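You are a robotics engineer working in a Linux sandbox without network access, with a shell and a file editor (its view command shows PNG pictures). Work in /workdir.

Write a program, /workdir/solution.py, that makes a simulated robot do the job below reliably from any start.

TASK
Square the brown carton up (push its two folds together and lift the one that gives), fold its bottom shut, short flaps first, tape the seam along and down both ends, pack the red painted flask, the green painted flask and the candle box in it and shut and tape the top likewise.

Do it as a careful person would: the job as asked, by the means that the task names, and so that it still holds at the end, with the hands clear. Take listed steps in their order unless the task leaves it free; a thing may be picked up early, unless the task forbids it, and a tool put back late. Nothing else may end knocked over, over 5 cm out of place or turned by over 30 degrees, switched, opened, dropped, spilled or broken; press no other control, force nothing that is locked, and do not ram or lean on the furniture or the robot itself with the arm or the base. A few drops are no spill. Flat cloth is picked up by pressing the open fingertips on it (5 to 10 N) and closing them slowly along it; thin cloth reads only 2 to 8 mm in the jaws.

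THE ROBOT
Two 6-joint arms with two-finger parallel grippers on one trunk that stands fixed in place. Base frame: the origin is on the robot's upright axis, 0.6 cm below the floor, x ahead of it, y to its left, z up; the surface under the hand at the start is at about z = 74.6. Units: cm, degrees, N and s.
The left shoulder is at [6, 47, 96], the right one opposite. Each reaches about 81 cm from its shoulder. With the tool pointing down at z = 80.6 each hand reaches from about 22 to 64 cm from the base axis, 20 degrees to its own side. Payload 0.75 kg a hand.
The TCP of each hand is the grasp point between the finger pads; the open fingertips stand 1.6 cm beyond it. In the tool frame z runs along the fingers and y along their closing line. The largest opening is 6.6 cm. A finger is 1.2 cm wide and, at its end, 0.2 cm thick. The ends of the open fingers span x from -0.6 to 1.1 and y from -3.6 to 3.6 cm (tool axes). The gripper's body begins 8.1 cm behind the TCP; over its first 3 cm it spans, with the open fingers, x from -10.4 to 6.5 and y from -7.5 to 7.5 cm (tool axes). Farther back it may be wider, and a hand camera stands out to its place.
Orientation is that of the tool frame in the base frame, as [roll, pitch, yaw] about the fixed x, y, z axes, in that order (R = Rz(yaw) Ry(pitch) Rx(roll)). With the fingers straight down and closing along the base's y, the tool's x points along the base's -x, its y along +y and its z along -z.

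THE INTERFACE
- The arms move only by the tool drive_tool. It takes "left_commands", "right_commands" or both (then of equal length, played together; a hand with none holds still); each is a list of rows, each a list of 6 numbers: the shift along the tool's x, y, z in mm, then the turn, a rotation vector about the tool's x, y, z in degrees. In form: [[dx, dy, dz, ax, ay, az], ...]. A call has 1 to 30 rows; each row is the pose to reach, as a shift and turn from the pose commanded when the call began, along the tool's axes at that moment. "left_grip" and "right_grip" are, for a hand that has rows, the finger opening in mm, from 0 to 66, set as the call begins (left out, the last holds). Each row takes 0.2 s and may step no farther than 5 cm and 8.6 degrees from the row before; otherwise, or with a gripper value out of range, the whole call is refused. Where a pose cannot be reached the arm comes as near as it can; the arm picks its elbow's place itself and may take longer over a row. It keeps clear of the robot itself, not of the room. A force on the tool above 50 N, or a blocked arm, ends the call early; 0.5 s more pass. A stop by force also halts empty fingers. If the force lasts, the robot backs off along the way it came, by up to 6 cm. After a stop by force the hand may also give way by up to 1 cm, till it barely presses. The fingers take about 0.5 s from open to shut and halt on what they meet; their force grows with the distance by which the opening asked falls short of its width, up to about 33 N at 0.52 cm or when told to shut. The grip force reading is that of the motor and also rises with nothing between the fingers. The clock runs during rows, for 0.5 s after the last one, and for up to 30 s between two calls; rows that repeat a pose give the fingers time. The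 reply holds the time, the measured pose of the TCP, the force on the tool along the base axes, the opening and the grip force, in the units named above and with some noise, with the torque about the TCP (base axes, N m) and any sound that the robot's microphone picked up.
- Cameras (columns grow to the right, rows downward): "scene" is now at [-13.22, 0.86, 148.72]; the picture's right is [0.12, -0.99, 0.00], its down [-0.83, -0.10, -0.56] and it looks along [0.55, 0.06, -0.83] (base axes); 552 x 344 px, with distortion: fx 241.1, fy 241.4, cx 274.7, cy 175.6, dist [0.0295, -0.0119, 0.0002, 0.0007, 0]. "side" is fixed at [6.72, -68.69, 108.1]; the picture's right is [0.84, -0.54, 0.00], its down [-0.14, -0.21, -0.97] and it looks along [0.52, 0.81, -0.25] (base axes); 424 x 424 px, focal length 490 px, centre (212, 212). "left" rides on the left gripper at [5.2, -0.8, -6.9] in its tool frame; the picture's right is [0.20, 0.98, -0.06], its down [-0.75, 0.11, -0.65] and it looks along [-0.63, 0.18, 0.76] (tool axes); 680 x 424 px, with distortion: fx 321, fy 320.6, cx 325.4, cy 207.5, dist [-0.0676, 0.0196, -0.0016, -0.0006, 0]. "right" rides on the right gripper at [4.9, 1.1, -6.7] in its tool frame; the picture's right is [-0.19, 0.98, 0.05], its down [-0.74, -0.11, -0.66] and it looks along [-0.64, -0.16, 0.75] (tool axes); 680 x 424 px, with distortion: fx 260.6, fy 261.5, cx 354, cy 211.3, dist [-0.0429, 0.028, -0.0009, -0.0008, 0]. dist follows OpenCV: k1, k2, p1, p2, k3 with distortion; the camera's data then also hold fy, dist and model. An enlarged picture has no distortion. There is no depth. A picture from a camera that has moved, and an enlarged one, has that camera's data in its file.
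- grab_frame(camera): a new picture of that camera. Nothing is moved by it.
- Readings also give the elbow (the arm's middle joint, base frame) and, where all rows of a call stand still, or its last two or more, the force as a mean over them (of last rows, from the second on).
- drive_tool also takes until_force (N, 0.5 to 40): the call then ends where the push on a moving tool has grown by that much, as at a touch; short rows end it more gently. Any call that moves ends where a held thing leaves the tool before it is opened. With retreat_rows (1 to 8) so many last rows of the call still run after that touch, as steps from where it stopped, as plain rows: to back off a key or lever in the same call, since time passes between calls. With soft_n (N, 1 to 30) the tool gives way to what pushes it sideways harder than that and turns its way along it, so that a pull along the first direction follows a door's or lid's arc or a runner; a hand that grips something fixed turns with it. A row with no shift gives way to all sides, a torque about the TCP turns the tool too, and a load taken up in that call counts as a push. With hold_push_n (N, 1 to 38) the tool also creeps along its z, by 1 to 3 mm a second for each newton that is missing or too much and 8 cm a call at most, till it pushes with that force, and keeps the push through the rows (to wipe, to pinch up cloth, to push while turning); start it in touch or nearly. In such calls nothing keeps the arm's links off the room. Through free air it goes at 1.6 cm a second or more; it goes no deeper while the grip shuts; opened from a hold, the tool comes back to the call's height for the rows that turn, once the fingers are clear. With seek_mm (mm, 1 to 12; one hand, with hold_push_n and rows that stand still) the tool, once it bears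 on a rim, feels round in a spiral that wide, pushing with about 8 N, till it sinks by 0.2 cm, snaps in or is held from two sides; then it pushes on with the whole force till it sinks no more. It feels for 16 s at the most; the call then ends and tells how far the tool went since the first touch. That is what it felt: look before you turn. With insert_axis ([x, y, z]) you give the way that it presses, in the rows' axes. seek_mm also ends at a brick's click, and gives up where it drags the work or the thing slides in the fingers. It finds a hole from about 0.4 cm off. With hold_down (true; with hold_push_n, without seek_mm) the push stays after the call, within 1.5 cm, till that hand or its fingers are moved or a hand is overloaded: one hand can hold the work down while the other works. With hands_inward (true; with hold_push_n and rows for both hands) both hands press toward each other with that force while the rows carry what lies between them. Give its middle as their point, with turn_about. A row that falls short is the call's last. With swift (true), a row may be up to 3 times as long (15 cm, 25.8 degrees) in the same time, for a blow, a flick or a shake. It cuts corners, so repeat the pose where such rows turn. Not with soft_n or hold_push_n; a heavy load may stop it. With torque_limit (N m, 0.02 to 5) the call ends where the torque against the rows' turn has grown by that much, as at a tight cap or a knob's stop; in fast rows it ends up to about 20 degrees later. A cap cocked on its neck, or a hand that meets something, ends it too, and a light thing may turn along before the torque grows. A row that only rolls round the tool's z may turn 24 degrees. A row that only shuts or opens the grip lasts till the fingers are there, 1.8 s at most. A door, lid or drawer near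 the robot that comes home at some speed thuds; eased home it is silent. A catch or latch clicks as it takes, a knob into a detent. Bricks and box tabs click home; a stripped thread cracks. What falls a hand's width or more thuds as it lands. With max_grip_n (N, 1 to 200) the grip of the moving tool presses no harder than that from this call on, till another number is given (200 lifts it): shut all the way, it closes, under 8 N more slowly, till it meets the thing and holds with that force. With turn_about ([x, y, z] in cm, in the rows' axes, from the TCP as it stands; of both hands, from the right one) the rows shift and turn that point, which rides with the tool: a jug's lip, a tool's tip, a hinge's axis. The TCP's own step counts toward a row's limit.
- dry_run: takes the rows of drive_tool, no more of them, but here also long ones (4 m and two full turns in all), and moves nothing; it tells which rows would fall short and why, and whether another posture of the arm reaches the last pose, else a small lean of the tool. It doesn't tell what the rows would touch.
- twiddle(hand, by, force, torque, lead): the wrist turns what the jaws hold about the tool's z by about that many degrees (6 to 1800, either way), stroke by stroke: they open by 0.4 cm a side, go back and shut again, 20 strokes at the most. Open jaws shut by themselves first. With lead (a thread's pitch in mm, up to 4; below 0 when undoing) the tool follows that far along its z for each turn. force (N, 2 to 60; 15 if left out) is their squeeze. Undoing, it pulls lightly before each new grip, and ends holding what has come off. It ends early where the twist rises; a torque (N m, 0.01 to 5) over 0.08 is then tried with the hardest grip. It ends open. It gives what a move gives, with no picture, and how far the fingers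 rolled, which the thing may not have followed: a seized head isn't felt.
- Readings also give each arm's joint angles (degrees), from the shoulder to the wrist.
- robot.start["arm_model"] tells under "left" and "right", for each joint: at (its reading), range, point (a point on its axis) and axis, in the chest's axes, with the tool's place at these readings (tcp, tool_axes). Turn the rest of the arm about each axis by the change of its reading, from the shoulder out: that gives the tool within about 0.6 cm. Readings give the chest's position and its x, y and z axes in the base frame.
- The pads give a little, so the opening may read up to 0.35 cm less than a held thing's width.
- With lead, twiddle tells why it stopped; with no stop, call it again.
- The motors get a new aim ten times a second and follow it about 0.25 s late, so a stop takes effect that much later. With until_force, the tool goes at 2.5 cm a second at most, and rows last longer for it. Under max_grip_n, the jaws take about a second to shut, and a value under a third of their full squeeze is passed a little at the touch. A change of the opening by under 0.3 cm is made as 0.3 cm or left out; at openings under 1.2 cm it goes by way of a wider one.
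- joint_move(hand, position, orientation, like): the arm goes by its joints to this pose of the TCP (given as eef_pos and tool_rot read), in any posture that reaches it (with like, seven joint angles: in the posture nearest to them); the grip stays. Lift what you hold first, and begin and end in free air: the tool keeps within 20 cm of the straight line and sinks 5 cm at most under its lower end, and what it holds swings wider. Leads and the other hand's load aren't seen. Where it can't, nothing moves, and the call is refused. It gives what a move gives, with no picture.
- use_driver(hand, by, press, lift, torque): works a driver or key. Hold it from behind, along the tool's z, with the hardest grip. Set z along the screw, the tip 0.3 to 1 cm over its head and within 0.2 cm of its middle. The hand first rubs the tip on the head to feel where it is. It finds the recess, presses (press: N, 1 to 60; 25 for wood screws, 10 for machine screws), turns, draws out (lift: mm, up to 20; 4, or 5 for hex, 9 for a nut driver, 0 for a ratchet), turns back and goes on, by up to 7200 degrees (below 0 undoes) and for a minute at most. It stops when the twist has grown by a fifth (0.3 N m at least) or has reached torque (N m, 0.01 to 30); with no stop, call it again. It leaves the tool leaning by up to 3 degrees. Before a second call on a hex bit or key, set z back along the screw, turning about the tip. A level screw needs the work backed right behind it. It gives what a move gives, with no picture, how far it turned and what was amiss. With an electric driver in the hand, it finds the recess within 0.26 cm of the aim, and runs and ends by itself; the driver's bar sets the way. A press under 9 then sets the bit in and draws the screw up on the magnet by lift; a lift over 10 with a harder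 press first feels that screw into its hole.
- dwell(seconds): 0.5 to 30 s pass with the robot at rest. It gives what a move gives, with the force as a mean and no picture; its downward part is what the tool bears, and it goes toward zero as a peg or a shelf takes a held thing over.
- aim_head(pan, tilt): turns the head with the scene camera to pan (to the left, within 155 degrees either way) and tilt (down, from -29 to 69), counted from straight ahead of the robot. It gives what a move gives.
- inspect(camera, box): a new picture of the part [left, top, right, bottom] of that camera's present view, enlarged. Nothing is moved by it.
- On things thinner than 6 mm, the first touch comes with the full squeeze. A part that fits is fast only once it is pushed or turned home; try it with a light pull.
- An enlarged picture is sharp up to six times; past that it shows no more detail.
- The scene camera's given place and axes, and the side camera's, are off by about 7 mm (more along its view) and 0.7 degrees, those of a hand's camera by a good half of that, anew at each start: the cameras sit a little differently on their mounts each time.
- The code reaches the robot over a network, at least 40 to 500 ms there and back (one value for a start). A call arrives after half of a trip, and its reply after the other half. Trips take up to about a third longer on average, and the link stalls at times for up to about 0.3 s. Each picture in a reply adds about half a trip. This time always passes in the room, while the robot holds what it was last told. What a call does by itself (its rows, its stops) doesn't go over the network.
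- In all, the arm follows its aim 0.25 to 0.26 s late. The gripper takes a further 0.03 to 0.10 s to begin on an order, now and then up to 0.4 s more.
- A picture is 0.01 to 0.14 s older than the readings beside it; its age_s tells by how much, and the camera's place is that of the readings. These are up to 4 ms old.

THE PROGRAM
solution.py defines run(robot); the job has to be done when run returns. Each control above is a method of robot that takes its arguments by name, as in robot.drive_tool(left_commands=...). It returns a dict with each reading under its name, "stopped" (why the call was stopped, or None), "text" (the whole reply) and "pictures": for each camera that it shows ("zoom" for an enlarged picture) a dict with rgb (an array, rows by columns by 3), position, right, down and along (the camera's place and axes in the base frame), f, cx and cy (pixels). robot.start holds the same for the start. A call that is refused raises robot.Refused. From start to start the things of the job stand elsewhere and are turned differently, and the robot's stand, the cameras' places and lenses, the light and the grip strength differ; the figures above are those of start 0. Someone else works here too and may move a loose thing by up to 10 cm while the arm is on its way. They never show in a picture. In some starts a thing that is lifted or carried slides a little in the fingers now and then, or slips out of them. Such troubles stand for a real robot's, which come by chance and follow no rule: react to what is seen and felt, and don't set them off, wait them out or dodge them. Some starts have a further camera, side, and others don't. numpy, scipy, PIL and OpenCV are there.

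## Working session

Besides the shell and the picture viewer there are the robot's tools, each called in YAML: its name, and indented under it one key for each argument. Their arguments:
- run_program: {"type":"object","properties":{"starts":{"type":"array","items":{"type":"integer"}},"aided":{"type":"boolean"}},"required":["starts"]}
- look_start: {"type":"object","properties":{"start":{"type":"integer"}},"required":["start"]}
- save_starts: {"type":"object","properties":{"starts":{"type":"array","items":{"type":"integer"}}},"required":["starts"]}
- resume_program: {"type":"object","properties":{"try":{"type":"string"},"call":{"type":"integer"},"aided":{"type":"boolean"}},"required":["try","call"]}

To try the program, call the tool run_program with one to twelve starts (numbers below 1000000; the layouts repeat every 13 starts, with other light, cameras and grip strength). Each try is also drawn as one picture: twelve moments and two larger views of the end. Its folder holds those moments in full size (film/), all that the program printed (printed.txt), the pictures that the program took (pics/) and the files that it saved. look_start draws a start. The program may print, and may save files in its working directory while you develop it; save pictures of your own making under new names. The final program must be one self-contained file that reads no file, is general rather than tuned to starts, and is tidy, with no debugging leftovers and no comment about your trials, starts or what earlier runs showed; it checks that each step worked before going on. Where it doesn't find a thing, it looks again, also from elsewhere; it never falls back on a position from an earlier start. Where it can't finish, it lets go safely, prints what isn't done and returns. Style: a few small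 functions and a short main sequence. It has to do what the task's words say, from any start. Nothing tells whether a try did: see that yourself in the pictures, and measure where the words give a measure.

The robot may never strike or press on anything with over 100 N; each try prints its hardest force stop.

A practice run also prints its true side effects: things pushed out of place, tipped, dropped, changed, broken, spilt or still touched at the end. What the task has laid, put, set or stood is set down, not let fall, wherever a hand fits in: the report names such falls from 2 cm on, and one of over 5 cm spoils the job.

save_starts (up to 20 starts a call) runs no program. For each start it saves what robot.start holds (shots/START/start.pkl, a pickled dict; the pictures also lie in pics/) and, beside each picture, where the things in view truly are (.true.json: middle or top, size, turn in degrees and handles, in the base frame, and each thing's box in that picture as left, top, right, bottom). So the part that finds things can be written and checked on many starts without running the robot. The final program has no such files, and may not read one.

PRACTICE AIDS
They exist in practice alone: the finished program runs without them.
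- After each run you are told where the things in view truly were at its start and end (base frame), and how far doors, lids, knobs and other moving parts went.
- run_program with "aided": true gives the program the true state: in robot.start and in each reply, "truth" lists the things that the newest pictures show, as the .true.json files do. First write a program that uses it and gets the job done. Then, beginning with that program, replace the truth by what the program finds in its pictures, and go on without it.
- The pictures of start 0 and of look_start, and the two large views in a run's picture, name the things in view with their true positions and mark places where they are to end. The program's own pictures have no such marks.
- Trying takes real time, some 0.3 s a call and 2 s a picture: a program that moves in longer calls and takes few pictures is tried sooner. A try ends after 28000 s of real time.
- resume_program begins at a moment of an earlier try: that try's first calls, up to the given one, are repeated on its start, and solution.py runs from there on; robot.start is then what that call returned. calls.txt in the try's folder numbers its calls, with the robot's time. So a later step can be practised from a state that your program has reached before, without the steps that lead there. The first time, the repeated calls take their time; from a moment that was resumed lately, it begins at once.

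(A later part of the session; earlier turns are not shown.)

View /tmp/a.png

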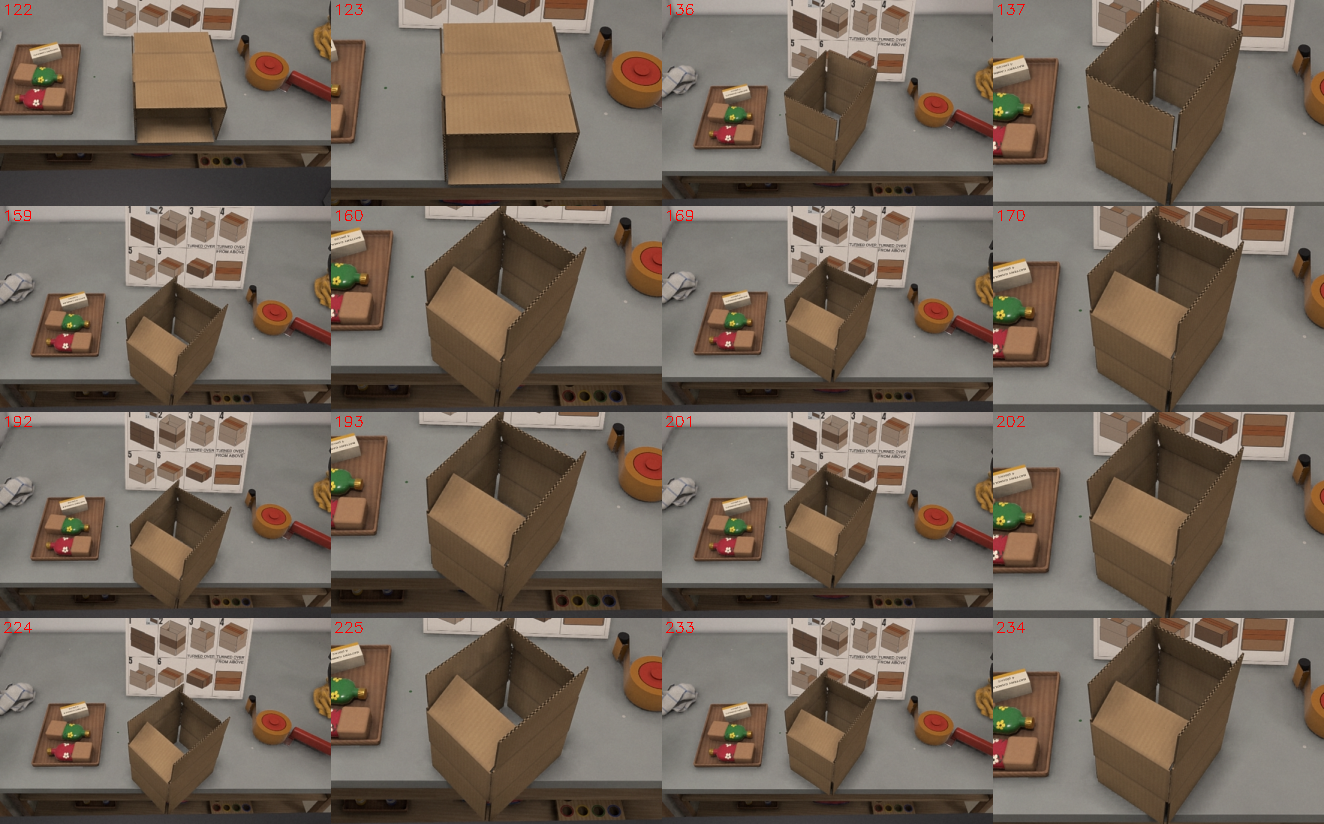

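```bash
cd /workdir && cat solution.py && ls src && wc -l src/*.py && cat src/a_base.py
```

```text
def run(robot):
    print([l for l in robot.start['text'].split('\n') if 'joint' in l or 'reach' in l or 'eef' in l])
    robot.aim_head(pan=150,tilt=-20)
a_base.py
b_vision.py
c_square.py
c_steps.py
c_tape.py
d_job.py
dbg.py
t.py
t2.py
t3.py
t4.py
t5.py
t6.py
t7.py
t8.py
t9.py
t_all.py
t_reach.py
t_scan.py
z_run.py
  341 src/a_base.py
  340 src/b_vision.py
  115 src/c_square.py
  337 src/c_steps.py
  158 src/c_tape.py
  209 src/d_job.py
  167 src/dbg.py
   11 src/t.py
   11 src/t2.py
   16 src/t3.py
   17 src/t4.py
    7 src/t5.py
   11 src/t6.py
   12 src/t7.py
   16 src/t8.py
   11 src/t9.py
   15 src/t_all.py
   12 src/t_reach.py
   12 src/t_scan.py
   16 src/z_run.py
 1834 total
import re
from contextlib import suppress
from functools import partial
from itertools import cycle

import cv2
import numpy as np
from scipy.ndimage import gaussian_filter1d, map_coordinates
from scipy.optimize import least_squares
from scipy.spatial.transform import Rotation

# ---------------------------------------------------------------- geometry (cm, degrees, N)

X, Y, Z = np.eye(3)
NONE = np.zeros(3)
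DOWN = np.diag([-1., 1, -1])
TIP = 1.6  # fingertips beyond the TCP
HAND = [(0, 3.6, TIP), (0, -3.6, TIP), (0, 7.5, -8), (0, -7.5, -8), (6.5, 0, -7), (-12, 0, -8)]  # its outmost points
inv, norm = np.linalg.inv, np.linalg.norm


class Failed(Exception):
    """A step could not be done."""


def cosd(a):
    return np.cos(np.radians(a))


def sind(a):
    return np.sin(np.radians(a))


def wrap(a, period=360):
    return (a + period / 2) % period - period / 2


def heading(v):
    return np.degrees(np.arctan2(v[1], v[0]))


def rot(axis, a):
    return cv2.Rodrigues(np.radians(a) / norm(axis) * np.asarray(axis, float))[0]


def rotvec(R):
    return Rotation.from_matrix(R).as_rotvec(degrees=True)


def turned(v):
    return cv2.Rodrigues(np.radians(np.asarray(v, float)))[0]


def pose(p=NONE, R=np.eye(3)):
    T = np.eye(4)
    T[:3, :3], T[:3, 3] = R, p
    return T


def place(T, points):
    return np.asarray(points, float) @ T[:3, :3].T + T[:3, 3]


def shift(T, d):
    return pose(d) @ T


def blend(A, B, k):
    return pose(A[:3, 3] + k * (B - A)[:3, 3], A[:3, :3] @ turned(k * rotvec(A[:3, :3].T @ B[:3, :3])))


def nudge(v):
    return pose(v[:3], turned(v[3:6]))


def is_near(A, B, cm, degrees):
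    change = inv(A) @ B
    return np.hypot(norm(change[:3, 3]) / cm, norm(rotvec(change[:3, :3])) / degrees) < 1


def tips(frame, p, toward, tilt, roll=0):
    """TCP pose with the fingertips at p of a frame, pointing toward a heading, tilted from straight down."""
    return frame @ pose(p, rot(Z, toward) @ rot(Y, -tilt) @ DOWN @ rot(Z, roll)) @ pose(-TIP * Z)


# ---------------------------------------------------------------- the arms

SIDE = {"left": 1, "right": -1}
SHOULDER = {hand: np.array([6, 47 * s, 96.]) for hand, s in SIDE.items()}
UPPER, FORE, PALM, KINK = 30.58, 30., 20., 11.25
LOW = np.array([-175, -104, 22, -175, -105, -175.])
HIGH = np.array([175, 70, 178, 175, 126, 175.])
PLAY = np.array([.12, .84, .52, .27, .27, .25])  # how far friction leaves each joint behind
SAG = np.array([0, .6, .45, .65, .4, 0])  # droop for 30 cm of lever
STIFF = np.array([130, 400, 400, 120, 120, 15.])  # N cm a degree


def chain(hand, q):
    """TCP pose for six joint angles, and a point and the axis of each joint."""
    s, S = SIDE[hand], SHOULDER[hand]
    A = rot(Z, -s * q[0])
    E = S + UPPER * (A @ rot(Y, q[1] + KINK))[:, 2]
    C = A @ rot(Y, q[1] + q[2])
    W = E + FORE * C[:, 2]
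    D = C @ rot(Z, -s * q[3])
    G = D @ rot(Y, q[4]) @ rot(Z, -s * q[5])
    axes = [-s * Z, A[:, 1], A[:, 1], -s * C[:, 2], D[:, 1], -s * G[:, 2]]
    return pose(W + PALM * G[:, 2], G), np.array([S, S, E, W, W, W]), np.array(axes)


def forward(hand, q):
    return chain(hand, q)[0]


def inverse(hand, T, flip=False):
    """Joint angles for a TCP pose; flip takes the posture with the wrist bent the other way."""
    s = SIDE[hand]
    w = T[:3, 3] - PALM * T[:3, 2] - SHOULDER[hand]
    d = min(norm(w), UPPER + FORE - .01)
    rise = np.degrees(np.arctan2(norm(w[:2]), w[2]) - np.arccos((UPPER**2 + d * d - FORE**2) / (2 * UPPER * d)))
    bend = 180 - np.degrees(np.arccos((UPPER**2 + FORE**2 - d * d) / (2 * UPPER * FORE)))
    M = (rot(Z, heading(w)) @ rot(Y, rise + bend)).T @ T[:3, :3]
    a, b, c = heading(M[:, 2]), np.degrees(np.arccos(np.clip(M[2, 2], -1, 1))), heading([-M[2, 0], M[2, 1]])
    if flip:
        a, b, c = wrap(a + 180), -b, wrap(c + 180)
    return np.array([-s * heading(w), rise - KINK, bend + KINK, -s * a, b, -s * c])


def reach(hand, q, aim, point=NONE, least=LOW[1:3]):
    """Joint angles that bring a point of the tool to an aim while the wrist joints stay as in q."""
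    q = q.copy()
    for _ in range(8):
        T, points, axes = chain(hand, q)
        J = np.radians(np.cross(axes[:3], place(T, point) - points[:3])).T
        q[:3] += np.linalg.solve(J.T @ J + 1e-3 * np.eye(3), J.T @ (aim - place(T, point)))
        q[1:3] = np.maximum(q[1:3], least)
    return q


def leeway(hand, way, flip):
    """Degrees by which a row of poses keeps off the joint limits."""
    Q = np.array([inverse(hand, T, flip) for T in way])
    if len(Q) > 1 and abs(np.diff(Q, axis=0)).max() > 150:
        return -99.
    return min((Q - LOW).min(), (HIGH - Q).min())


def best_leeway(hand, way):
    """Leeway in the better posture, also from the straight wrist."""
    return min(max(leeway(hand, way, False), leeway(hand, way, True)), *(inverse(hand, T)[4] - 5 for T in way))


class Arm:
    """What is known of one arm and what it was last told."""

    def __init__(self, hand):
        self.hand = hand
        self.zero = np.zeros(6)  # true minus read joint angles
        self.play = np.zeros(6)  # side of its friction band that each joint is on
        self.force = NONE  # push on the work
        self.goal = self.sent = None
        self.carry()

    def carry(self, home=None, load=0., middle=NONE, point=TIP * Z):
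        """Note what is held: the TCP pose that sets it back, its weight, its middle and its working point."""
        self.home, self.load, self.middle, self.point = home, load, middle, point

    def command(self, q):
        """Pose to ask for so that the soft joints end up at q while they bear their loads."""
        q = q - self.zero
        T, points, axes = chain(self.hand, q)

        def torque(at, force):
            return (np.cross(at - points, force) * axes).sum(1)

        mass = np.array([(T[:3, 3] + points[3]) / 2] * 3 + [T[:3, 3]] * 3)
        loads = torque(place(T, self.point), self.force) + torque(place(T, self.middle), self.load * Z)
        q = q + SAG * torque(mass, Z) / 30 + loads / STIFF + self.play * PLAY
        return forward(self.hand, q.clip(LOW + 1, HIGH - 1))


class Arms:
    """Moves the hands through true poses, making up for joint offsets, friction and give."""

    def __init__(self, robot):
        self.robot, self.heard = robot, []
        self.arm = {hand: Arm(hand) for hand in SIDE}
        self.now = robot.dwell(seconds=.5)
        for hand in SIDE:
            self.restart(hand)
            self.anchor(hand)

    def read(self, hand):
        return np.delete(self.now[hand + "_joint angles"], 2)

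    def at(self, hand):
        return forward(hand, self.read(hand) + self.arm[hand].zero)

    def goal(self, hand):
        return forward(hand, self.arm[hand].goal)

    def miss(self, hand):
        """From where the working point of the tool should be to where it is."""
        return place(self.at(hand) - self.goal(hand), self.arm[hand].point)

    def expect(self, trouble, *hands):
        """Hands that press on the work stay near their aim as long as the work is where it should be."""
        if any(norm(self.miss(hand)) > 1.5 for hand in hands):
            raise Failed(trouble)

    def opening(self, hand):
        return self.now[hand + "_grip_width"]

    def restart(self, hand):
        """Go on from where the hand has stopped."""
        arm = self.arm[hand]
        arm.force, arm.play = NONE, np.zeros(6)
        arm.goal, arm.sent = self.read(hand) + arm.zero, forward(hand, self.read(hand))

    def anchor(self, hand):
        """Give the present goal as an absolute pose, so that later rows count from a known one."""
        arm = self.arm[hand]
        T = arm.command(arm.goal)
        angles = Rotation.from_matrix(T[:3, :3]).as_euler("xyz", degrees=True)
        self.now = self.robot.joint_move(hand=hand, position=T[:3, 3].tolist(), orientation=angles.tolist(),
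                                         like=np.insert(arm.goal - arm.zero, 2, 0).tolist())
        arm.sent = T

    def drive(self, rows, **options):
        """Play rows of (joint angles, push) for one hand or both."""
        count = max(map(len, rows.values()))
        if any(((q < LOW - 7) | (q > HIGH + 7)).any() for way in rows.values() for q, _ in way):
            raise Failed("the place is out of reach")
        for first in range(0, count, 30):
            for hand, way in rows.items():
                arm, commands = self.arm[hand], []
                back = inv(arm.sent)
                for i in range(first, min(first + 30, count)):
                    q, arm.force = way[min(i, len(way) - 1)]
                    arm.play = np.clip(arm.play + np.clip((q - arm.goal) / .1, -1.4, 1.4), -1, 1)
                    arm.goal, arm.sent = q, arm.command(q)
                    step = back @ arm.sent
                    commands.append([*map(float, 10 * step[:3, 3]), *map(float, rotvec(step[:3, :3]))])
                options[hand + "_commands"] = commands
            self.now = self.robot.drive_tool(**options)
            self.heard += re.findall(r"\w+", " ".join(re.findall(r"^heard:(.*)", self.now["text"], re.M)))
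            if self.now["stopped"] or "out of reach" in self.now["text"]:
                raise Failed(self.now["stopped"] or "the place is out of reach")

    def move(self, left=None, right=None, step=2., turn=5., push=None, hold=0, **options):
        """Go in straight lines through one pose or a list; push gives a hand's force, for all or for each."""
        ways = {h: np.reshape(w, (-1, 4, 4)) for h, w in (("left", left), ("right", right)) if w is not None}
        forces = {h: np.reshape((push or {}).get(h, NONE), (-1, 3)) for h in ways}
        last = {h: (self.goal(h), self.arm[h].force) for h in ways}
        rows = {h: [] for h in ways}
        for i in range(max(map(len, ways.values()))):
            aims = {h: (ways[h][:i + 1][-1], forces[h][:i + 1][-1]) for h in ways}
            count = 1
            for h, (T, force) in aims.items():
                change = inv(last[h][0]) @ T
                length = norm(change[:3, 3]) + norm(force - last[h][1]) / 4
                count = max(count, int(np.ceil(max(length / step, norm(rotvec(change[:3, :3])) / turn))))
            for h, (T, force) in aims.items():
                for k in np.linspace(0, 1, count + 1)[1:]:
                    q = inverse(h, blend(last[h][0], T, k), self.arm[h].goal[4] < 0)
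                    rows[h].append((q, last[h][1] + k * (force - last[h][1])))
            last = aims
        self.drive({h: way + way[-1:] * hold for h, way in rows.items()}, **options)

    def sweep(self, hand, T, flip, point, step):
        """Rows that take a point of the tool straight to its place in T while the wrist joints turn evenly."""
        start, end = self.arm[hand].goal, inverse(hand, T, flip)
        a, b = place(self.goal(hand), point), place(T, point)
        count = int(max(norm(b - a) / step, abs(end - start).max() / (3 * step))) + 1
        least = np.min([[-20, LOW[2] + 6], start[1:3], end[1:3]], axis=0)
        while count < 200:
            way = [reach(hand, start + k * (end - start), a + k * (b - a), point, least)
                   for k in np.linspace(0, 1, count + 1)]
            turns = [forward(hand, q)[:3, :3] for q in way]
            if max(norm(rotvec(A.T @ B)) for A, B in zip(turns, turns[1:])) < 6.5:
                return [(q, NONE) for q in way[1:]]
            count += count // 4 + 1
        raise Failed("the place is out of reach")

    def fly(self, left=None, right=None, step=3., point=NONE, flip=None, **options):
        """Go through free air to the first of some poses, in the posture that suits them all."""
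        rows = {}
        for hand, way in (("left", left), ("right", right)):
            if way is not None:
                way = np.reshape(way, (-1, 4, 4))
                better = leeway(hand, way, False) < min(15, leeway(hand, way, True) - 1)
                rows[hand] = self.sweep(hand, way[0], better if flip is None else flip, point, step)
        self.drive(rows, **options)
        for hand in rows:
            if (abs(self.read(hand) + self.arm[hand].zero - self.arm[hand].goal) > [2, 4, 6, 20, 20, 20]).any():
                self.anchor(hand)

    def hover(self, hand, T, height=0., **options):
        """Go to where the hand gets to T by sinking, which works with a straight wrist too."""
        flip = abs(inverse(hand, T)[3]) > 90
        q = reach(hand, inverse(hand, T, flip), T[:3, 3] + height * Z)
        self.fly(**{hand: forward(hand, q)}, flip=flip, **options)

    def rise(self, hand, height, step=.7):
        """Go straight up or down with the wrist joints still."""
        way = self.goal(hand)[:3, 3] + np.linspace(NONE, height * Z, int(abs(height) / step) + 2)[1:]
        self.drive({hand: [(reach(hand, self.arm[hand].goal, p), NONE) for p in way]})

    def grip(self, hand, mm):
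        self.drive({hand: [(self.arm[hand].goal, self.arm[hand].force)] * 4}, **{hand + "_grip": min(mm, 66)})

    def put_back(self, hand):
        """Set what the hand carries down where it came from."""
        arm = self.arm[hand]
        self.hover(hand, pose([41, 41 * SIDE[hand], 109], arm.home[:3, :3]), step=2.)
        self.hover(hand, arm.home, 4, step=2.)
        self.rise(hand, -4, .6)
        arm.carry()
        self.rise(hand, 0)
        self.grip(hand, 10 * self.opening(hand) + 28)
        self.rise(hand, 10, 2.)

    def ease_off(self, hand):
        """Stop pushing and let go of anything that isn't carried."""
        if self.opening(hand) < 1:
            self.arm[hand].carry()
        self.restart(hand)
        self.anchor(hand)
        if not self.arm[hand].load and self.opening(hand) > .12:
            self.grip(hand, 10 * self.opening(hand) + 20)

    def back_off(self, hand):
        """Draw the hand back and up, as far as it reaches well."""
        T = self.goal(hand)
        way = [shift(T, d * (Z - T[:3, 2]) / norm(Z - T[:3, 2])) for d in range(2, 16, 2)]
        self.move(**{hand: [T] + [T for T in way if inverse(hand, T)[2] > 50]}, step=1.)

    def park(self, *hands, **options):
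        """Take the hands out of the head camera's view of the work."""
        self.fly(**{h: pose([32, 40 * SIDE[h], 108], DOWN) for h in hands}, **options)
```

```bash
cd /workdir && cat src/d_job.py src/z_run.py
```

```text
# ---------------------------------------------------------------- the job

UP, SPLAYED, SHUT, SPRUNG = (90, 0, 0, 0), (90, -51, 0, 0), (90, 90, 90, 90), (90, 52, 52, 87)
ITEMS = {  # shape, colour, height of its middle, width, and its place in the box
    "red flask": (partial(flask_shape, red), red, 2.2, 5.7, (-5.6, .5, 30)),
    "green flask": (partial(flask_shape, green), green, 2.2, 5.7, (1.1, .2, 8)),
    "candle box": (candles_shape, pale, 2.05, 4.5, (-2.3, 3.3, 20))}


def box_shape(under, shear, right, left, ends):
    """The standing carton in its box frame, by the angles of its walls and upper flaps."""
    return [(brown, place(pose(-WALL / 2 * Z, rot(X, 90)), carton(shear, (right, ends, left, ends), [under] * 4)))]


class Job:
    """The steps of the job; each looks first, and can be begun again after it failed."""

    def __init__(self, robot):
        self.troubles = Failed, robot.Refused
        self.arms = Arms(robot)
        self.eyes = Eyes(self.arms)
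        self.gun = TapeGun(self.arms, self.eyes)
        self.flat = self.spot = self.box = None
        self.height = ON_FLAPS
        self.places, self.sizes, self.lifted = {}, dict.fromkeys(ITEMS, 0.), set()  # of the things to be packed

    def attempt(self, step, hands=tuple(SIDE)):
        """Do a step; if it fails, draw these hands back and begin it again."""
        for tries_left in 3, 2, 1, 0:
            try:
                return step()
            except self.troubles as trouble:
                failed(trouble)
                self.retreat(hands)
                if not tries_left:
                    raise Failed(trouble)
                print(f"Trying again at {self.arms.now['time_s']:.0f} s: {trouble}.")

    def retreat(self, hands):
        """Let go of the work, put back what is carried and take the hands away."""
        arms = self.arms
        for _ in range(4):
            with suppress(*self.troubles):
                for hand in hands:
                    arms.ease_off(hand)
                for hand in hands:
                    arms.back_off(hand)
                for hand in hands:
                    if arms.arm[hand].load:
                        arms.put_back(hand)
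                    arms.park(hand)
                return
        raise Failed("the hands can't be drawn back")

    def on_table(self, x, y, z):
        return pose([x, y, self.spot[2, 3] + z])

    def see_lying(self, *shears):
        self.flat, (shear,) = self.eyes.find("carton", lying_shape, self.flat, 18, 42, np.c_[list(shears)], [10])
        return shear

    def see_box(self, *states):
        shape = partial(box_shape, 0 if self.height == ON_FLAPS else 90)
        self.box, angles = self.eyes.find("box", shape, self.box, 17, 42, states, [4, 8, 8, 3])
        return angles

    def see_item(self, name):
        """Pose, width and parts of a thing that is to be packed."""
        shape, _, height, width, _ = ITEMS[name]
        guess, T = self.on_table(46, 24, height), None
        if name not in self.lifted:
            with suppress(Failed):
                T, (self.sizes[name],) = self.eyes.find(name, shape, guess, 8, 180, [[0]], [.06])
        size = self.sizes[name]
        if T is None:
            T = self.eyes.find_askew(name, shape, guess, size)
        self.places[name] = T[:3, 3]
        return T, width * (1 + size), [place(T, part) for _, parts in shape(size) for part in parts]

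    def see_gaps(self, name):
        """Pose and width of an item, and (gap to the later items, side) for its tighter and its wider side."""
        item, width, _ = self.see_item(name)
        others = [part for other in [*ITEMS][[*ITEMS].index(name) + 1:] for part in self.see_item(other)[2]]
        log('# gaps', fm(sorted(gap_beside(item, side * width / 2, others) for side in (1, -1))))
        return item, width, *sorted((gap_beside(item, side * width / 2, others), side) for side in (1, -1))

    def survey(self):
        self.arms.park(*SIDE, left_grip=66, right_grip=66)
        ahead = pose([43, -11, 74.6 + FLAT], rot(Z, -90))
        flat, (_, up) = self.eyes.find("carton", lying_shape, ahead, 18, 60, [(2, 0)], [.1, 2])
        self.flat = self.eyes.calibrate(shift(flat, up * Z))
        self.spot = pose([41, -4.5, self.flat[2, 3] - FLAT], rot(Z, 146))  # where both arms reach the box well

    def square(self):
        hooks = cycle([-.1, -.25, .1])
        for enough in [87] * 6 + [83] * 3:
            shear = self.see_lying(2, 25, 55, 88)
            if shear > enough:
                stand_up(self.arms, self.flat @ lying(shear), self.spot)
                self.box = shift(self.spot, self.height * Z)
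                return
            goal = roomy_place(self.eyes, self.flat) if shear < 10 else self.flat
            if not is_near(goal, self.flat, 2.2, 8):
                slide_flat(self.arms, self.flat, goal)
            elif shear < 10:
                crack_open(self.arms, self.flat, next(hooks))
            else:
                push_square(self.arms, self.flat, shear)
        raise Failed("the carton does not stay square")

    def centre(self, *states):
        """Look at the box, and bring it back to its spot if it has strayed."""
        for _ in range(4):
            angles, aim = self.see_box(*states), shift(self.spot, self.height * Z)
            if is_near(aim, self.box, 2.5, 6):
                return angles
            turn = wrap(heading((inv(self.box) @ aim)[:3, 0]) + 60) - 60
            if turn < -110:
                aim = aim @ pose(R=rot(Z, -turn / 2))
            (drag_box if angles[2] < 20 else spin)(self.arms, self.box, aim)
            self.box = aim
        return self.see_box(*states)

    def fold(self, right):
        """Fold the upper flaps as far as they aren't yet; the left hand then holds them."""
        begun = [(90, a, left, ends) for a in {right, right / 4} for left, ends in ((0, 0), (0, 55), (45, 85))]
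        _, right, left, _ = self.centre(*begun, SPRUNG, SHUT)
        before = self.box
        if left < 20:
            fold_short_flaps(self.arms, self.box)
            crease_left_flap(self.arms, self.box)
        if min(left, right) < 80:
            fold_long_flaps(self.arms, self.box, 15 - min(right, 52))
        else:
            hold_down(self.arms, straddle(self.box, 7))
        self.see_box(SHUT)
        if not is_near(before, self.box, 4, 12):
            raise Failed("the box has slid away under the hands")

    def take_gun(self):
        self.gun.take(self.eyes.find("tape gun", gun_shape, self.on_table(46, -42, 2.9), 19)[0], self.box)

    def shut(self, right):
        """Fold the upper flaps and tape them; a strip that breaks or has gaps gets another over it."""
        for strip in range(4):
            self.fold(right)
            mark('tape')
            self.attempt(self.take_gun, ["right"])
            unbroken = self.gun.tape(self.box)
            self.gun.put_back()
            self.see_box(SHUT, SPRUNG)
            top, near, far = count_gaps(self.arms, self.eyes, self.box)
            if (unbroken or strip) and top + near + far <= strip // 2:
                return
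            print('# another strip', top, near, far, unbroken)
            if far > near and top < 3:  # the gun presses better on the near end, so the box is to be turned round
                self.box = self.box @ pose(R=rot(Z, 180))
        raise Failed("the tape has gaps")

    def is_bottom_up(self):
        self.see_box(SHUT)
        return tape_shows(self.eyes.scene(self.box[:3, 3], 15), self.box).mean() > .75

    def turn_over(self):
        self.spot[1, 3] = -3.3
        if self.is_bottom_up():
            roll_over(self.arms, shift(self.box, -8.3 * Z), shift(self.spot, (8.3 + BOARD / 2) * Z))
        if self.is_bottom_up():
            raise Failed("the box is still bottom up")
        self.height = ON_BOTTOM
        self.box = shift(self.spot, self.height * Z)

    def pick(self, name):
        item, width, tight, wide = self.see_gaps(name)
        if wide[0] < 2.6:
            other = self.see_item("green flask")[0]
            draw_aside(self.arms, self.box, other, -2.2 * np.sign(place(inv(other), item[:3, 3])[1]))
            item, width, tight, wide = self.see_gaps(name)
        spare = min(2.7 - tight[0], wide[0] - 2.7)
        if spare > .9:
            draw_aside(self.arms, self.box, item, spare * wide[1])
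            item, width, tight, wide = self.see_gaps(name)
        inward = place(inv(item), np.mean([*self.places.values()], axis=0))[1]  # away from the tray's rim
        sides = sorted([tight, wide], key=lambda side: side[1] * inward) if tight[0] > 2.5 else [tight]
        way = max((way_to_item(self.box, item, width, *side) for side in sides),
                  key=lambda way: min(15, leeway("left", way, False)))
        self.arms.hover("left", way[-1], 9, left_grip=66)
        self.eyes.confirm(name, ITEMS[name][0], item, 8)
        pick_item(self.arms, way, width)

    def pack(self, name):
        _, colour, _, _, slot = ITEMS[name]
        if self.centre(UP, SPLAYED)[1] > -35:
            splay_flap(self.arms, self.box)
            self.centre(SPLAYED)
        mark('pick')
        if not is_inside(self.arms, self.eyes, self.box, colour):
            self.pick(name)
            self.lifted.add(name)
            put_item(self.arms, self.box, *slot)
            if not is_inside(self.arms, self.eyes, self.box, colour):
                raise Failed("it is not to be seen in the box")

    def steps(self):
        return [("find the carton", self.survey), ("square it up", self.square),
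                ("shut and tape the bottom", partial(self.shut, UP[1])), ("turn it over", self.turn_over),
                *((f"pack the {name}", partial(self.pack, name)) for name in ITEMS),
                ("shut and tape the top", partial(self.shut, SPLAYED[1]))]


def run(robot):
    try:
        job = Job(robot)
    except robot.Refused as trouble:
        print(f"Could not begin: {trouble}. Nothing is done.")
        return
    steps = job.steps()
    for i, (name, step) in enumerate(steps):
        try:
            job.attempt(step)
        except Failed as trouble:
            print(f"Could not {name}: {trouble}. Not done: {', '.join(name for name, _ in steps[i:])}.")
            return
    print("The box is packed, and taped shut at the bottom and the top.")
```

```bash
cd /workdir && cat src/b_vision.py
```

```text
# ---------------------------------------------------------------- seeing

HALF = np.array([10.18, 7.68])  # the middle planes of the carton's walls
BOARD, FLAP, WALL = .36, 7.6, 9.1
ON_FLAPS, ON_BOTTOM = WALL + FLAP, WALL + BOARD / 2  # height of the upper creases over the table


def camera_pose(picture):
    return pose(picture["position"], np.c_[picture["right"], picture["down"], picture["along"]])


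class View:
    """A picture, freed of distortion and colour cast, with the pose of its camera."""

    def __init__(self, picture, T):
        f, rgb = picture["f"], picture["rgb"]
        self.pose = T
        self.K = np.array([[f, 0, picture["cx"] - .5], [0, picture.get("fy") or f, picture["cy"] - .5], [0, 0, 1]])
        if picture.get("dist") is not None:
            rgb = cv2.undistort(rgb, self.K, np.array(picture["dist"], float))
        rgb = cv2.GaussianBlur(rgb.astype(np.float32), (0, 0), .8)
        self.rgb = rgb / np.median(rgb[rgb[..., 2] >= np.percentile(rgb[..., 2], 85)], axis=0)

    def project(self, points):
        p = place(inv(self.pose), points) @ self.K.T
        return p[..., :2] / np.maximum(p[..., 2:], 1)


def sample(image, at):
    return map_coordinates(image, [at[..., 1], at[..., 0]], order=1, cval=np.nan)


def ramp(value, low, high):
    return np.clip((value - low) / (high - low), 0, 1)


def brown(view):
    """How much each pixel looks like card; nan where the dark robot hides the scene."""
    r, _, b = view.rgb.transpose(2, 0, 1)
    warm = (r - b) / (r + b + .08)
    robot = cv2.morphologyEx(np.uint8((r < .42) & (warm < .12)), cv2.MORPH_OPEN, np.ones((7, 7)))
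    return np.where(cv2.dilate(robot, np.ones((7, 7))), np.nan, ramp(warm, .06, .2))


def block(x, y, z):
    return np.array(np.meshgrid(x, y, z), float).reshape(3, -1).T


def outline(view, parts, gap=5):
    """Points on the outline of some convex parts, as weights of their corners, and their outward normals."""
    uv = view.project(np.vstack(parts))
    ends = np.cumsum([0] + [len(part) for part in parts])
    hulls = [a + cv2.convexHull(np.float32(uv[a:b]), returnPoints=False).ravel() for a, b in zip(ends, ends[1:])]
    first, second = np.concatenate(hulls), np.concatenate([np.roll(hull, -1) for hull in hulls])
    length = norm(uv[second] - uv[first], axis=1) + 1e-6
    normals = (uv[second] - uv[first]) @ [[0, -1], [1, 0]] / length[:, None]
    way = np.r_[0, np.cumsum(length.clip(0, 100 * gap))]
    k, side = np.modf(np.interp(np.arange(gap / 2, way[-1], gap), way, np.arange(len(way))))
    side, corners = side.astype(int), np.eye(len(uv))
    weights = corners[first[side]] * (1 - k[:, None]) + corners[second[side]] * k[:, None]
    free = np.ones(len(side), bool)
    for out in .2, 4:
        beyond = (weights @ uv + out * normals[side]) @ normals.T - (uv[first] * normals).sum(1)
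        free &= np.maximum.reduceat(beyond, np.cumsum([0] + [len(h) for h in hulls[:-1]]), axis=1).min(1) > 0
    return weights[free], normals[side][free]


def search(shots, shapes, guess, within, turns, step):
    """Pose on the table, near a guess, at which the shapes' outlines best divide their colours from the rest."""
    steps = np.arange(-within, within + .01, step)
    shifts, best = block(steps, steps, [0]), (-np.inf, guess)
    for a in turns:
        T, score = pose(guess[:3, 3], rot(Z, a) @ guess[:3, :3]), 1
        for (view, colour), parts in zip(shots, shapes):
            weights, normals = outline(view, [place(T, part) for part in parts], 8)
            uv = view.project(weights @ place(T, np.vstack(parts)) + shifts[:, None])
            margin = .8 * step * view.K[0, 0] / norm(guess[:3, 3] - view.pose[:3, 3]) * normals
            contrast = np.nan_to_num(sample(colour, uv - margin) - sample(colour, uv + margin))
            score = score * np.maximum(contrast.mean(1), .01)
        if score.max() > best[0]:
            best = score.max(), shift(T, shifts[score.argmax()])
    return best[1]


def edges(view, colour, parts, width):
    """Outline points with an edge of the colour within some pixels, those edges, and how many points are in view."""
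    weights, normals = outline(view, parts)
    uv, steps = view.project(weights @ np.vstack(parts)), np.linspace(-width, width, 33)
    lines = sample(colour, uv[:, None] + steps[:, None] * normals[:, None])
    drop = np.nan_to_num(-gaussian_filter1d(lines, 2, order=1, mode="nearest", truncate=2.5))
    drop *= 40 / width * np.hypot(width / 8, 1.2)
    peak = drop * (abs(np.arange(33) - drop.argmax(1)[:, None]) < 8)
    peak = np.maximum(peak - .7 * drop.max(1, keepdims=True), 0) + 1e-9
    found, shown = drop.max(1) > .2, max(np.isfinite(lines.sum(1)).sum(), .3 * len(lines), 1)
    return weights[found], normals[found], (uv + (peak @ steps / peak.sum(1))[:, None] * normals)[found], shown


def refine(shots, model, x, scatter, widths, middle=None):
    """Parameters that lay a model's outlines on the edges in (view, colour) shots, and how well each then fits."""
    middle = x if middle is None else middle
    for width in widths:
        pairs = [(view, *edges(view, colour, parts, width)) for (view, colour), parts in zip(shots, model(x))]

        def misses(x):
            return [((view.project(weights @ np.vstack(parts)) - uv) * normals).sum(1)
                    for (view, weights, normals, uv, _), parts in zip(pairs, model(x))]

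        for _ in range(3):
            trust = 1 / np.hypot(width / 4, np.concatenate(misses(x))) / 3
            x = least_squares(lambda x: np.r_[trust * np.concatenate(misses(x)), (x - middle) / scatter], x,
                              method="lm", max_nfev=len(x) + 2).x
    return x, np.array([(abs(miss) < 1.5).sum() / pair[-1] for miss, pair in zip(misses(x), pairs)])


def carton(shear=90, top=(0, 0, 0, 0), bottom=(0, 0, 0, 0)):
    """The panels of the carton about its middle: x runs along the long walls and y toward the top flaps."""
    up, parts = 7.5 * np.array([cosd(shear), 0, sind(shear)]), []
    for i, (middle, turn) in enumerate(((-up, 0), (10 * X, shear), (up, 180), (-10 * X, 180 + shear))):
        half, height = (7.5, 4.2) if i % 2 else (10, WALL / 2)
        wall, board = pose(middle, rot(Y, -turn)) @ pose(-BOARD / 2 * Z), [-BOARD / 2, BOARD / 2]
        parts.append(place(wall, block([-half, half], [-height, height], board)))
        for end, angle in (1, top[i]), (-1, bottom[i]):
            flap = block([.3 - half, half - .3], [0, end * FLAP], board)
            parts.append(place(wall @ pose(end * height * Y, rot(X, end * angle)), flap))
    return np.array(parts)


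def card(view):
    """Lit and shaded card alike against the pale table; finer than brown, but less choosy."""
    return 0 * brown(view) + view.rgb @ [2, 0, -3]


def red(view):
    return ramp(view.rgb @ [1, -2, 1] / (view.rgb[..., 0] + .1), .15, .55)


def green(view):
    return ramp(view.rgb @ [-1, 1, 0] / (view.rgb[..., 1] + .1), -.05, .25)


def yellow(view):
    return ramp(view.rgb @ [0, 1, -1] / (view.rgb[..., 1] + .1), .3, .55)


def tan(view):
    return 1.5 * (np.log(view.rgb[..., 1] + .1) + brown(view))


def white(view):
    return 2.5 * view.rgb[..., 0].clip(.7, 1.2)


def pale(view):
    return np.float32(view.rgb[..., 2] > np.maximum(.7, .75 * view.rgb[..., 0]))


def ring(x, y, z, square=1.):
    """Corners of an oval across the x axis."""
    c = np.c_[cosd(np.arange(0, 360, 15)), sind(np.arange(0, 360, 15))]
    return np.c_[np.full(24, x), np.sign(c) * abs(c)**square * [y, z]]


def gun_shape():
    hub = ring(2.4, 3.72, 3.72)[:, ::-1] + [3.7, 1, 0]
    handle = np.vstack([ring(x, 1.05, 1.62, .3) for x in (-15, -2.35)]) + [0, -1.75, 0]
    return [(red, [hub]), (red, [handle])]


def flask_shape(paint, size=0.):
    body = np.vstack([ring(-1.1, 2.6, 1.45, .7), ring(2.2, 2.6, 1.45, .7), ring(3.2, 2.3, 1.3, .8), ring(4.1, 1, .9)])
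    neck = np.vstack([ring(3.5, .85, .85), ring(5, .85, .85)])
    k = [1 + size, 1 + size, 1]
    return [(paint, [k * body, k * neck]), (tan, [k * block([-6.1, -1.2], [-2.85, 2.85], [1.2])])]


def candles_shape(size=0.):
    k = [1 + size, 1 + size, 1]
    return [(colour, [k * block([-4.5, 4.5], [-2.25, y], [1.6])]) for colour, y in ((yellow, -1.27), (white, 2.25))]


def locate(view, shape, guess, within, turn, sizes=(), scatter=(), step=.6):
    """Pose and sizes of a thing on the table and how well it fits; shape(*sizes) gives its (colour, parts)."""
    colours, parts = zip(*shape(*sizes))
    shots = [(view, colour(view)) for colour in colours]
    found = search(shots, parts, guess, within, range(-turn, turn + 1, 6), step)

    def at(x):
        return pose(found[:3, 3] + [x[0], x[1], 0], rot(Z, x[2]) @ found[:3, :3])

    def model(x):
        return [[place(at(x), part) for part in parts] for _, parts in shape(*x[3:])]

    x, share = refine(shots, model, np.r_[NONE, sizes], np.r_[2, 2, 8, scatter], (20 * step, 12 * step, 5, 3))
    return at(x), x[3:], share.min()


def merit(view, shape, T, sizes, share):
    """How good a fit is, by its edges and by the area of its colour that it takes in."""
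    (colour, parts), mask = shape(*sizes)[0], np.zeros(view.rgb.shape[:2], np.uint8)
    for part in parts:
        cv2.fillConvexPoly(mask, cv2.convexHull(np.int32(view.project(place(T, part)))), 1)
    return share * np.nansum(2 * colour(view)[mask > 0] - 1)**3


class Eyes:
    """The cameras, with what has been learnt about their mounts."""

    def __init__(self, arms):
        self.arms, self.robot = arms, arms.robot
        self.error = {camera: np.zeros(6) for camera in ("scene", *SIDE)}
        self.robot.aim_head(pan=0, tilt=52)
        self.wide = self.robot.grab_frame(camera="scene")["pictures"]["scene"]

    def scene(self, centre, radius):
        """Enlarged picture from the head of what lies around a point."""
        wide = View(self.wide, camera_pose(self.wide))
        size = np.array(wide.rgb.shape[1::-1])
        half = radius * wide.K[0, 0] / norm(centre - wide.pose[:3, 3]) * size / size[1]
        box = np.clip(wide.project(centre) + [-half, half], 0, size)
        picture = self.robot.inspect(camera="scene", box=[int(v) for v in box.ravel()])["pictures"]["zoom"]
        return View(picture, wide.pose @ nudge(self.error["scene"]) @ inv(wide.pose) @ camera_pose(picture))

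    def hand(self, hand):
        picture = self.robot.grab_frame(camera=hand)["pictures"][hand]
        mount = inv(forward(hand, self.arms.read(hand))) @ camera_pose(picture)
        return View(picture, self.arms.at(hand) @ mount @ nudge(self.error[hand]))

    def find(self, name, shape, guess, radius, turn=180, options=((),), scatter=()):
        """Pose and sizes of a thing round about a guess, seen from the head or else from a hand."""
        hand = "left" if guess[1, 3] > 10 else "right"
        within, step = max(15, 30 - radius), np.clip(radius / 16, .6, 1)
        for camera in "scene", "scene", hand:
            if camera == hand:
                self.arms.fly(**{hand: view_poses(hand, guess[:3, 3] + 4 * Z, 1, 14)})
            view = self.hand(hand) if camera == hand else self.scene(guess[:3, 3], radius + 10)
            T, sizes, share = max((locate(view, shape, guess, within, turn, sizes, scatter, step) for sizes in options),
                                  key=lambda fit: merit(view, shape, *fit))
            if camera == hand:
                self.arms.park(hand)
            else:
                view = self.scene(place(T, np.vstack(shape(*sizes)[0][1])).mean(0), radius)
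                T, sizes, share = locate(view, shape, T, 0, 0, sizes, scatter, step)
            seen(name, view, shape, T, sizes, share)
            if share > .35:
                return T, sizes
        raise Failed(f"the {name} is not to be seen")

    def find_askew(self, name, shape, guess, size):
        """Pose of a thing that may have fallen and lean on something, seen by the left hand from several sides."""
        T = locate(self.scene(guess[:3, 3], 18), partial(shape, size), guess, 22, 180)[0]
        views, shape = [], shape(size)
        for where in view_poses("left", T[:3, 3], 4, ON_FLAPS + 1):
            self.arms.fly(left=where, left_grip=66)
            views.append(self.hand("left"))
        self.arms.park("left")
        shots = [(view, colour(view)) for view in views for colour, _ in shape]
        scatter = np.array([2, 2, 1, 15, 15, 15])

        def model(x):
            return [[place(T @ nudge(x), part) for part in parts] for _, parts in shape] * len(views)

        x, share = max((refine(shots, model, np.r_[z * Z, lean, 0], scatter, (20, 12, 8, 5, 3), 0 * scatter)
                        for *lean, z in block([-14, 0, 14], [-14, 0, 14], [0, 1])), key=lambda fit: fit[1].sum())
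        seen_all(name, views, shape, T, x, share, size)
        if share.mean() < .35:
            raise Failed(f"the {name} is not to be seen")
        return T @ nudge(x)

    def confirm(self, name, shape, T, radius):
        """Look whether a thing has been moved while the arm was on its way."""
        found, _, share = locate(self.scene(T[:3, 3], radius + 10), shape, T, 12, 180, step=np.clip(radius / 16, .6, 1))
        log('# confirm', fm((found - T)[:2, 3]), f'{share:.2f}')
        if share > .3 and not is_near(T, found, 1.5, 12):
            raise Failed(f"the {name} has been moved")

    def held(self, shape, hand, guess):
        """Pose in the tool frame of a pinched thing, which may have slid or swivelled between the pads."""
        view = self.scene((hand @ guess)[:3, 3], 20)

        def model(x):
            return [[place(hand @ nudge(x) @ guess, part) for part in parts] for _, parts in shape]

        shots, scatter = [(view, colour(view)) for colour, _ in shape], np.array([.8, .1, .8, .5, 8, .5])
        x, share = max((refine(shots, model, np.r_[NONE, swivel * Y], scatter, (40, 24, 14, 8, 4, 3))
                        for swivel in (0, 25, -25)), key=lambda fit: fit[1].sum())
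        seen('gun ' + fm(x) + ' ' + fm(share, 2), view, lambda: shape, hand @ nudge(x) @ guess, (), share.max())
        return nudge(x) @ guess if share.max() > .3 else guess

    def calibrate(self, flat):
        """Learn the joint offsets and the cameras' errors from all-round pictures of the flat carton."""
        looks = [("scene", None, self.scene(flat[:3, 3], 18))]
        for hand in SIDE:
            for T in view_poses(hand, flat[:3, 3], 10):
                self.arms.fly(**{hand: T}, step=4.)
                looks.append((hand, self.arms.read(hand), self.hand(hand)))
            self.arms.park(hand)
        parts, head = carton(2), camera_pose(self.wide)
        of_arm = [.8, .4, .4, 2.5, 2.5, 2.5, .35, .35, .5, .35, .35, .35]
        scatter = np.r_[3, 3, 3, .01, .01, 5, [.7] * 6, of_arm, of_arm]

        def model(x):
            moved, scene, *hands = x.reshape(6, 6)
            for camera, q, view in looks:
                zero, mount = hands[:2] if camera == "left" else hands[2:]
                if camera == "scene":
                    true = head @ nudge(scene) @ inv(head) @ view.pose
                else:
                    true = forward(camera, q + zero) @ inv(forward(camera, q)) @ view.pose @ nudge(mount)
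                yield place(view.pose @ inv(true) @ flat @ nudge(moved), parts)

        x = 0 * scatter
        for colour, widths in (brown, (64, 40, 24, 14, 8)), (card, (5, 3)):
            x, share = refine([(view, colour(view)) for *_, view in looks], model, x, scatter, widths, 0 * scatter)
        print('# cal', fm(np.sort(share)[:5]), 'dq', fm(x[12:18]), fm(x[24:30]))
        if np.sort(share)[3] < .5 or share[0] < .5:
            raise Failed("the pictures of the flat carton do not agree")
        moved, self.error["scene"], left, self.error["left"], right, self.error["right"] = x.reshape(6, 6)
        for hand, zero in zip(SIDE, (left, right)):
            arm = self.arms.arm[hand]
            arm.zero, arm.goal = zero, arm.goal + zero
        return flat @ nudge(moved)


def view_poses(hand, centre, count, height=0.):
    """Some widely differing TCP poses from which a hand's camera sees a point, all of the hand a height above it."""
    own, poses = heading(SHOULDER[hand] - centre), []
    for side, zenith, roll in block(range(-60, 61, 20), [5, 20, 35, 50], range(-150, 151, 30)):
        R = rot(Z, own + side + 180) @ rot(Y, -zenith) @ DOWN @ rot(Z, roll)
        T = pose(centre - 34 * R[:, 2], R @ rot(Y, 28)) @ pose([-5, 0, 7])
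        q = inverse(hand, T)
        clear = T[2, 3] > centre[2] + 16 and T[0, 3] < centre[0] + 10 and min((place(T, HAND) - centre) @ Z) > height
        if clear and leeway(hand, [T], False) > 16 and 50 < q[2] < 155 and q[4] > 21:
            poses.append((q, T))
    if not poses:
        raise Failed("the hand's camera can't get a view of the place")
    chosen = [min(poses, key=lambda p: norm(p[0][[3, 5]]))]
    while len(chosen) < count:
        chosen.append(max(poses, key=lambda p: min(norm((p[0] - q) * [2, 2, 2, 1, 1.5, .7]) for q, _ in chosen)))
    return [T for _, T in sorted(chosen, key=lambda p: p[0][5])]
```

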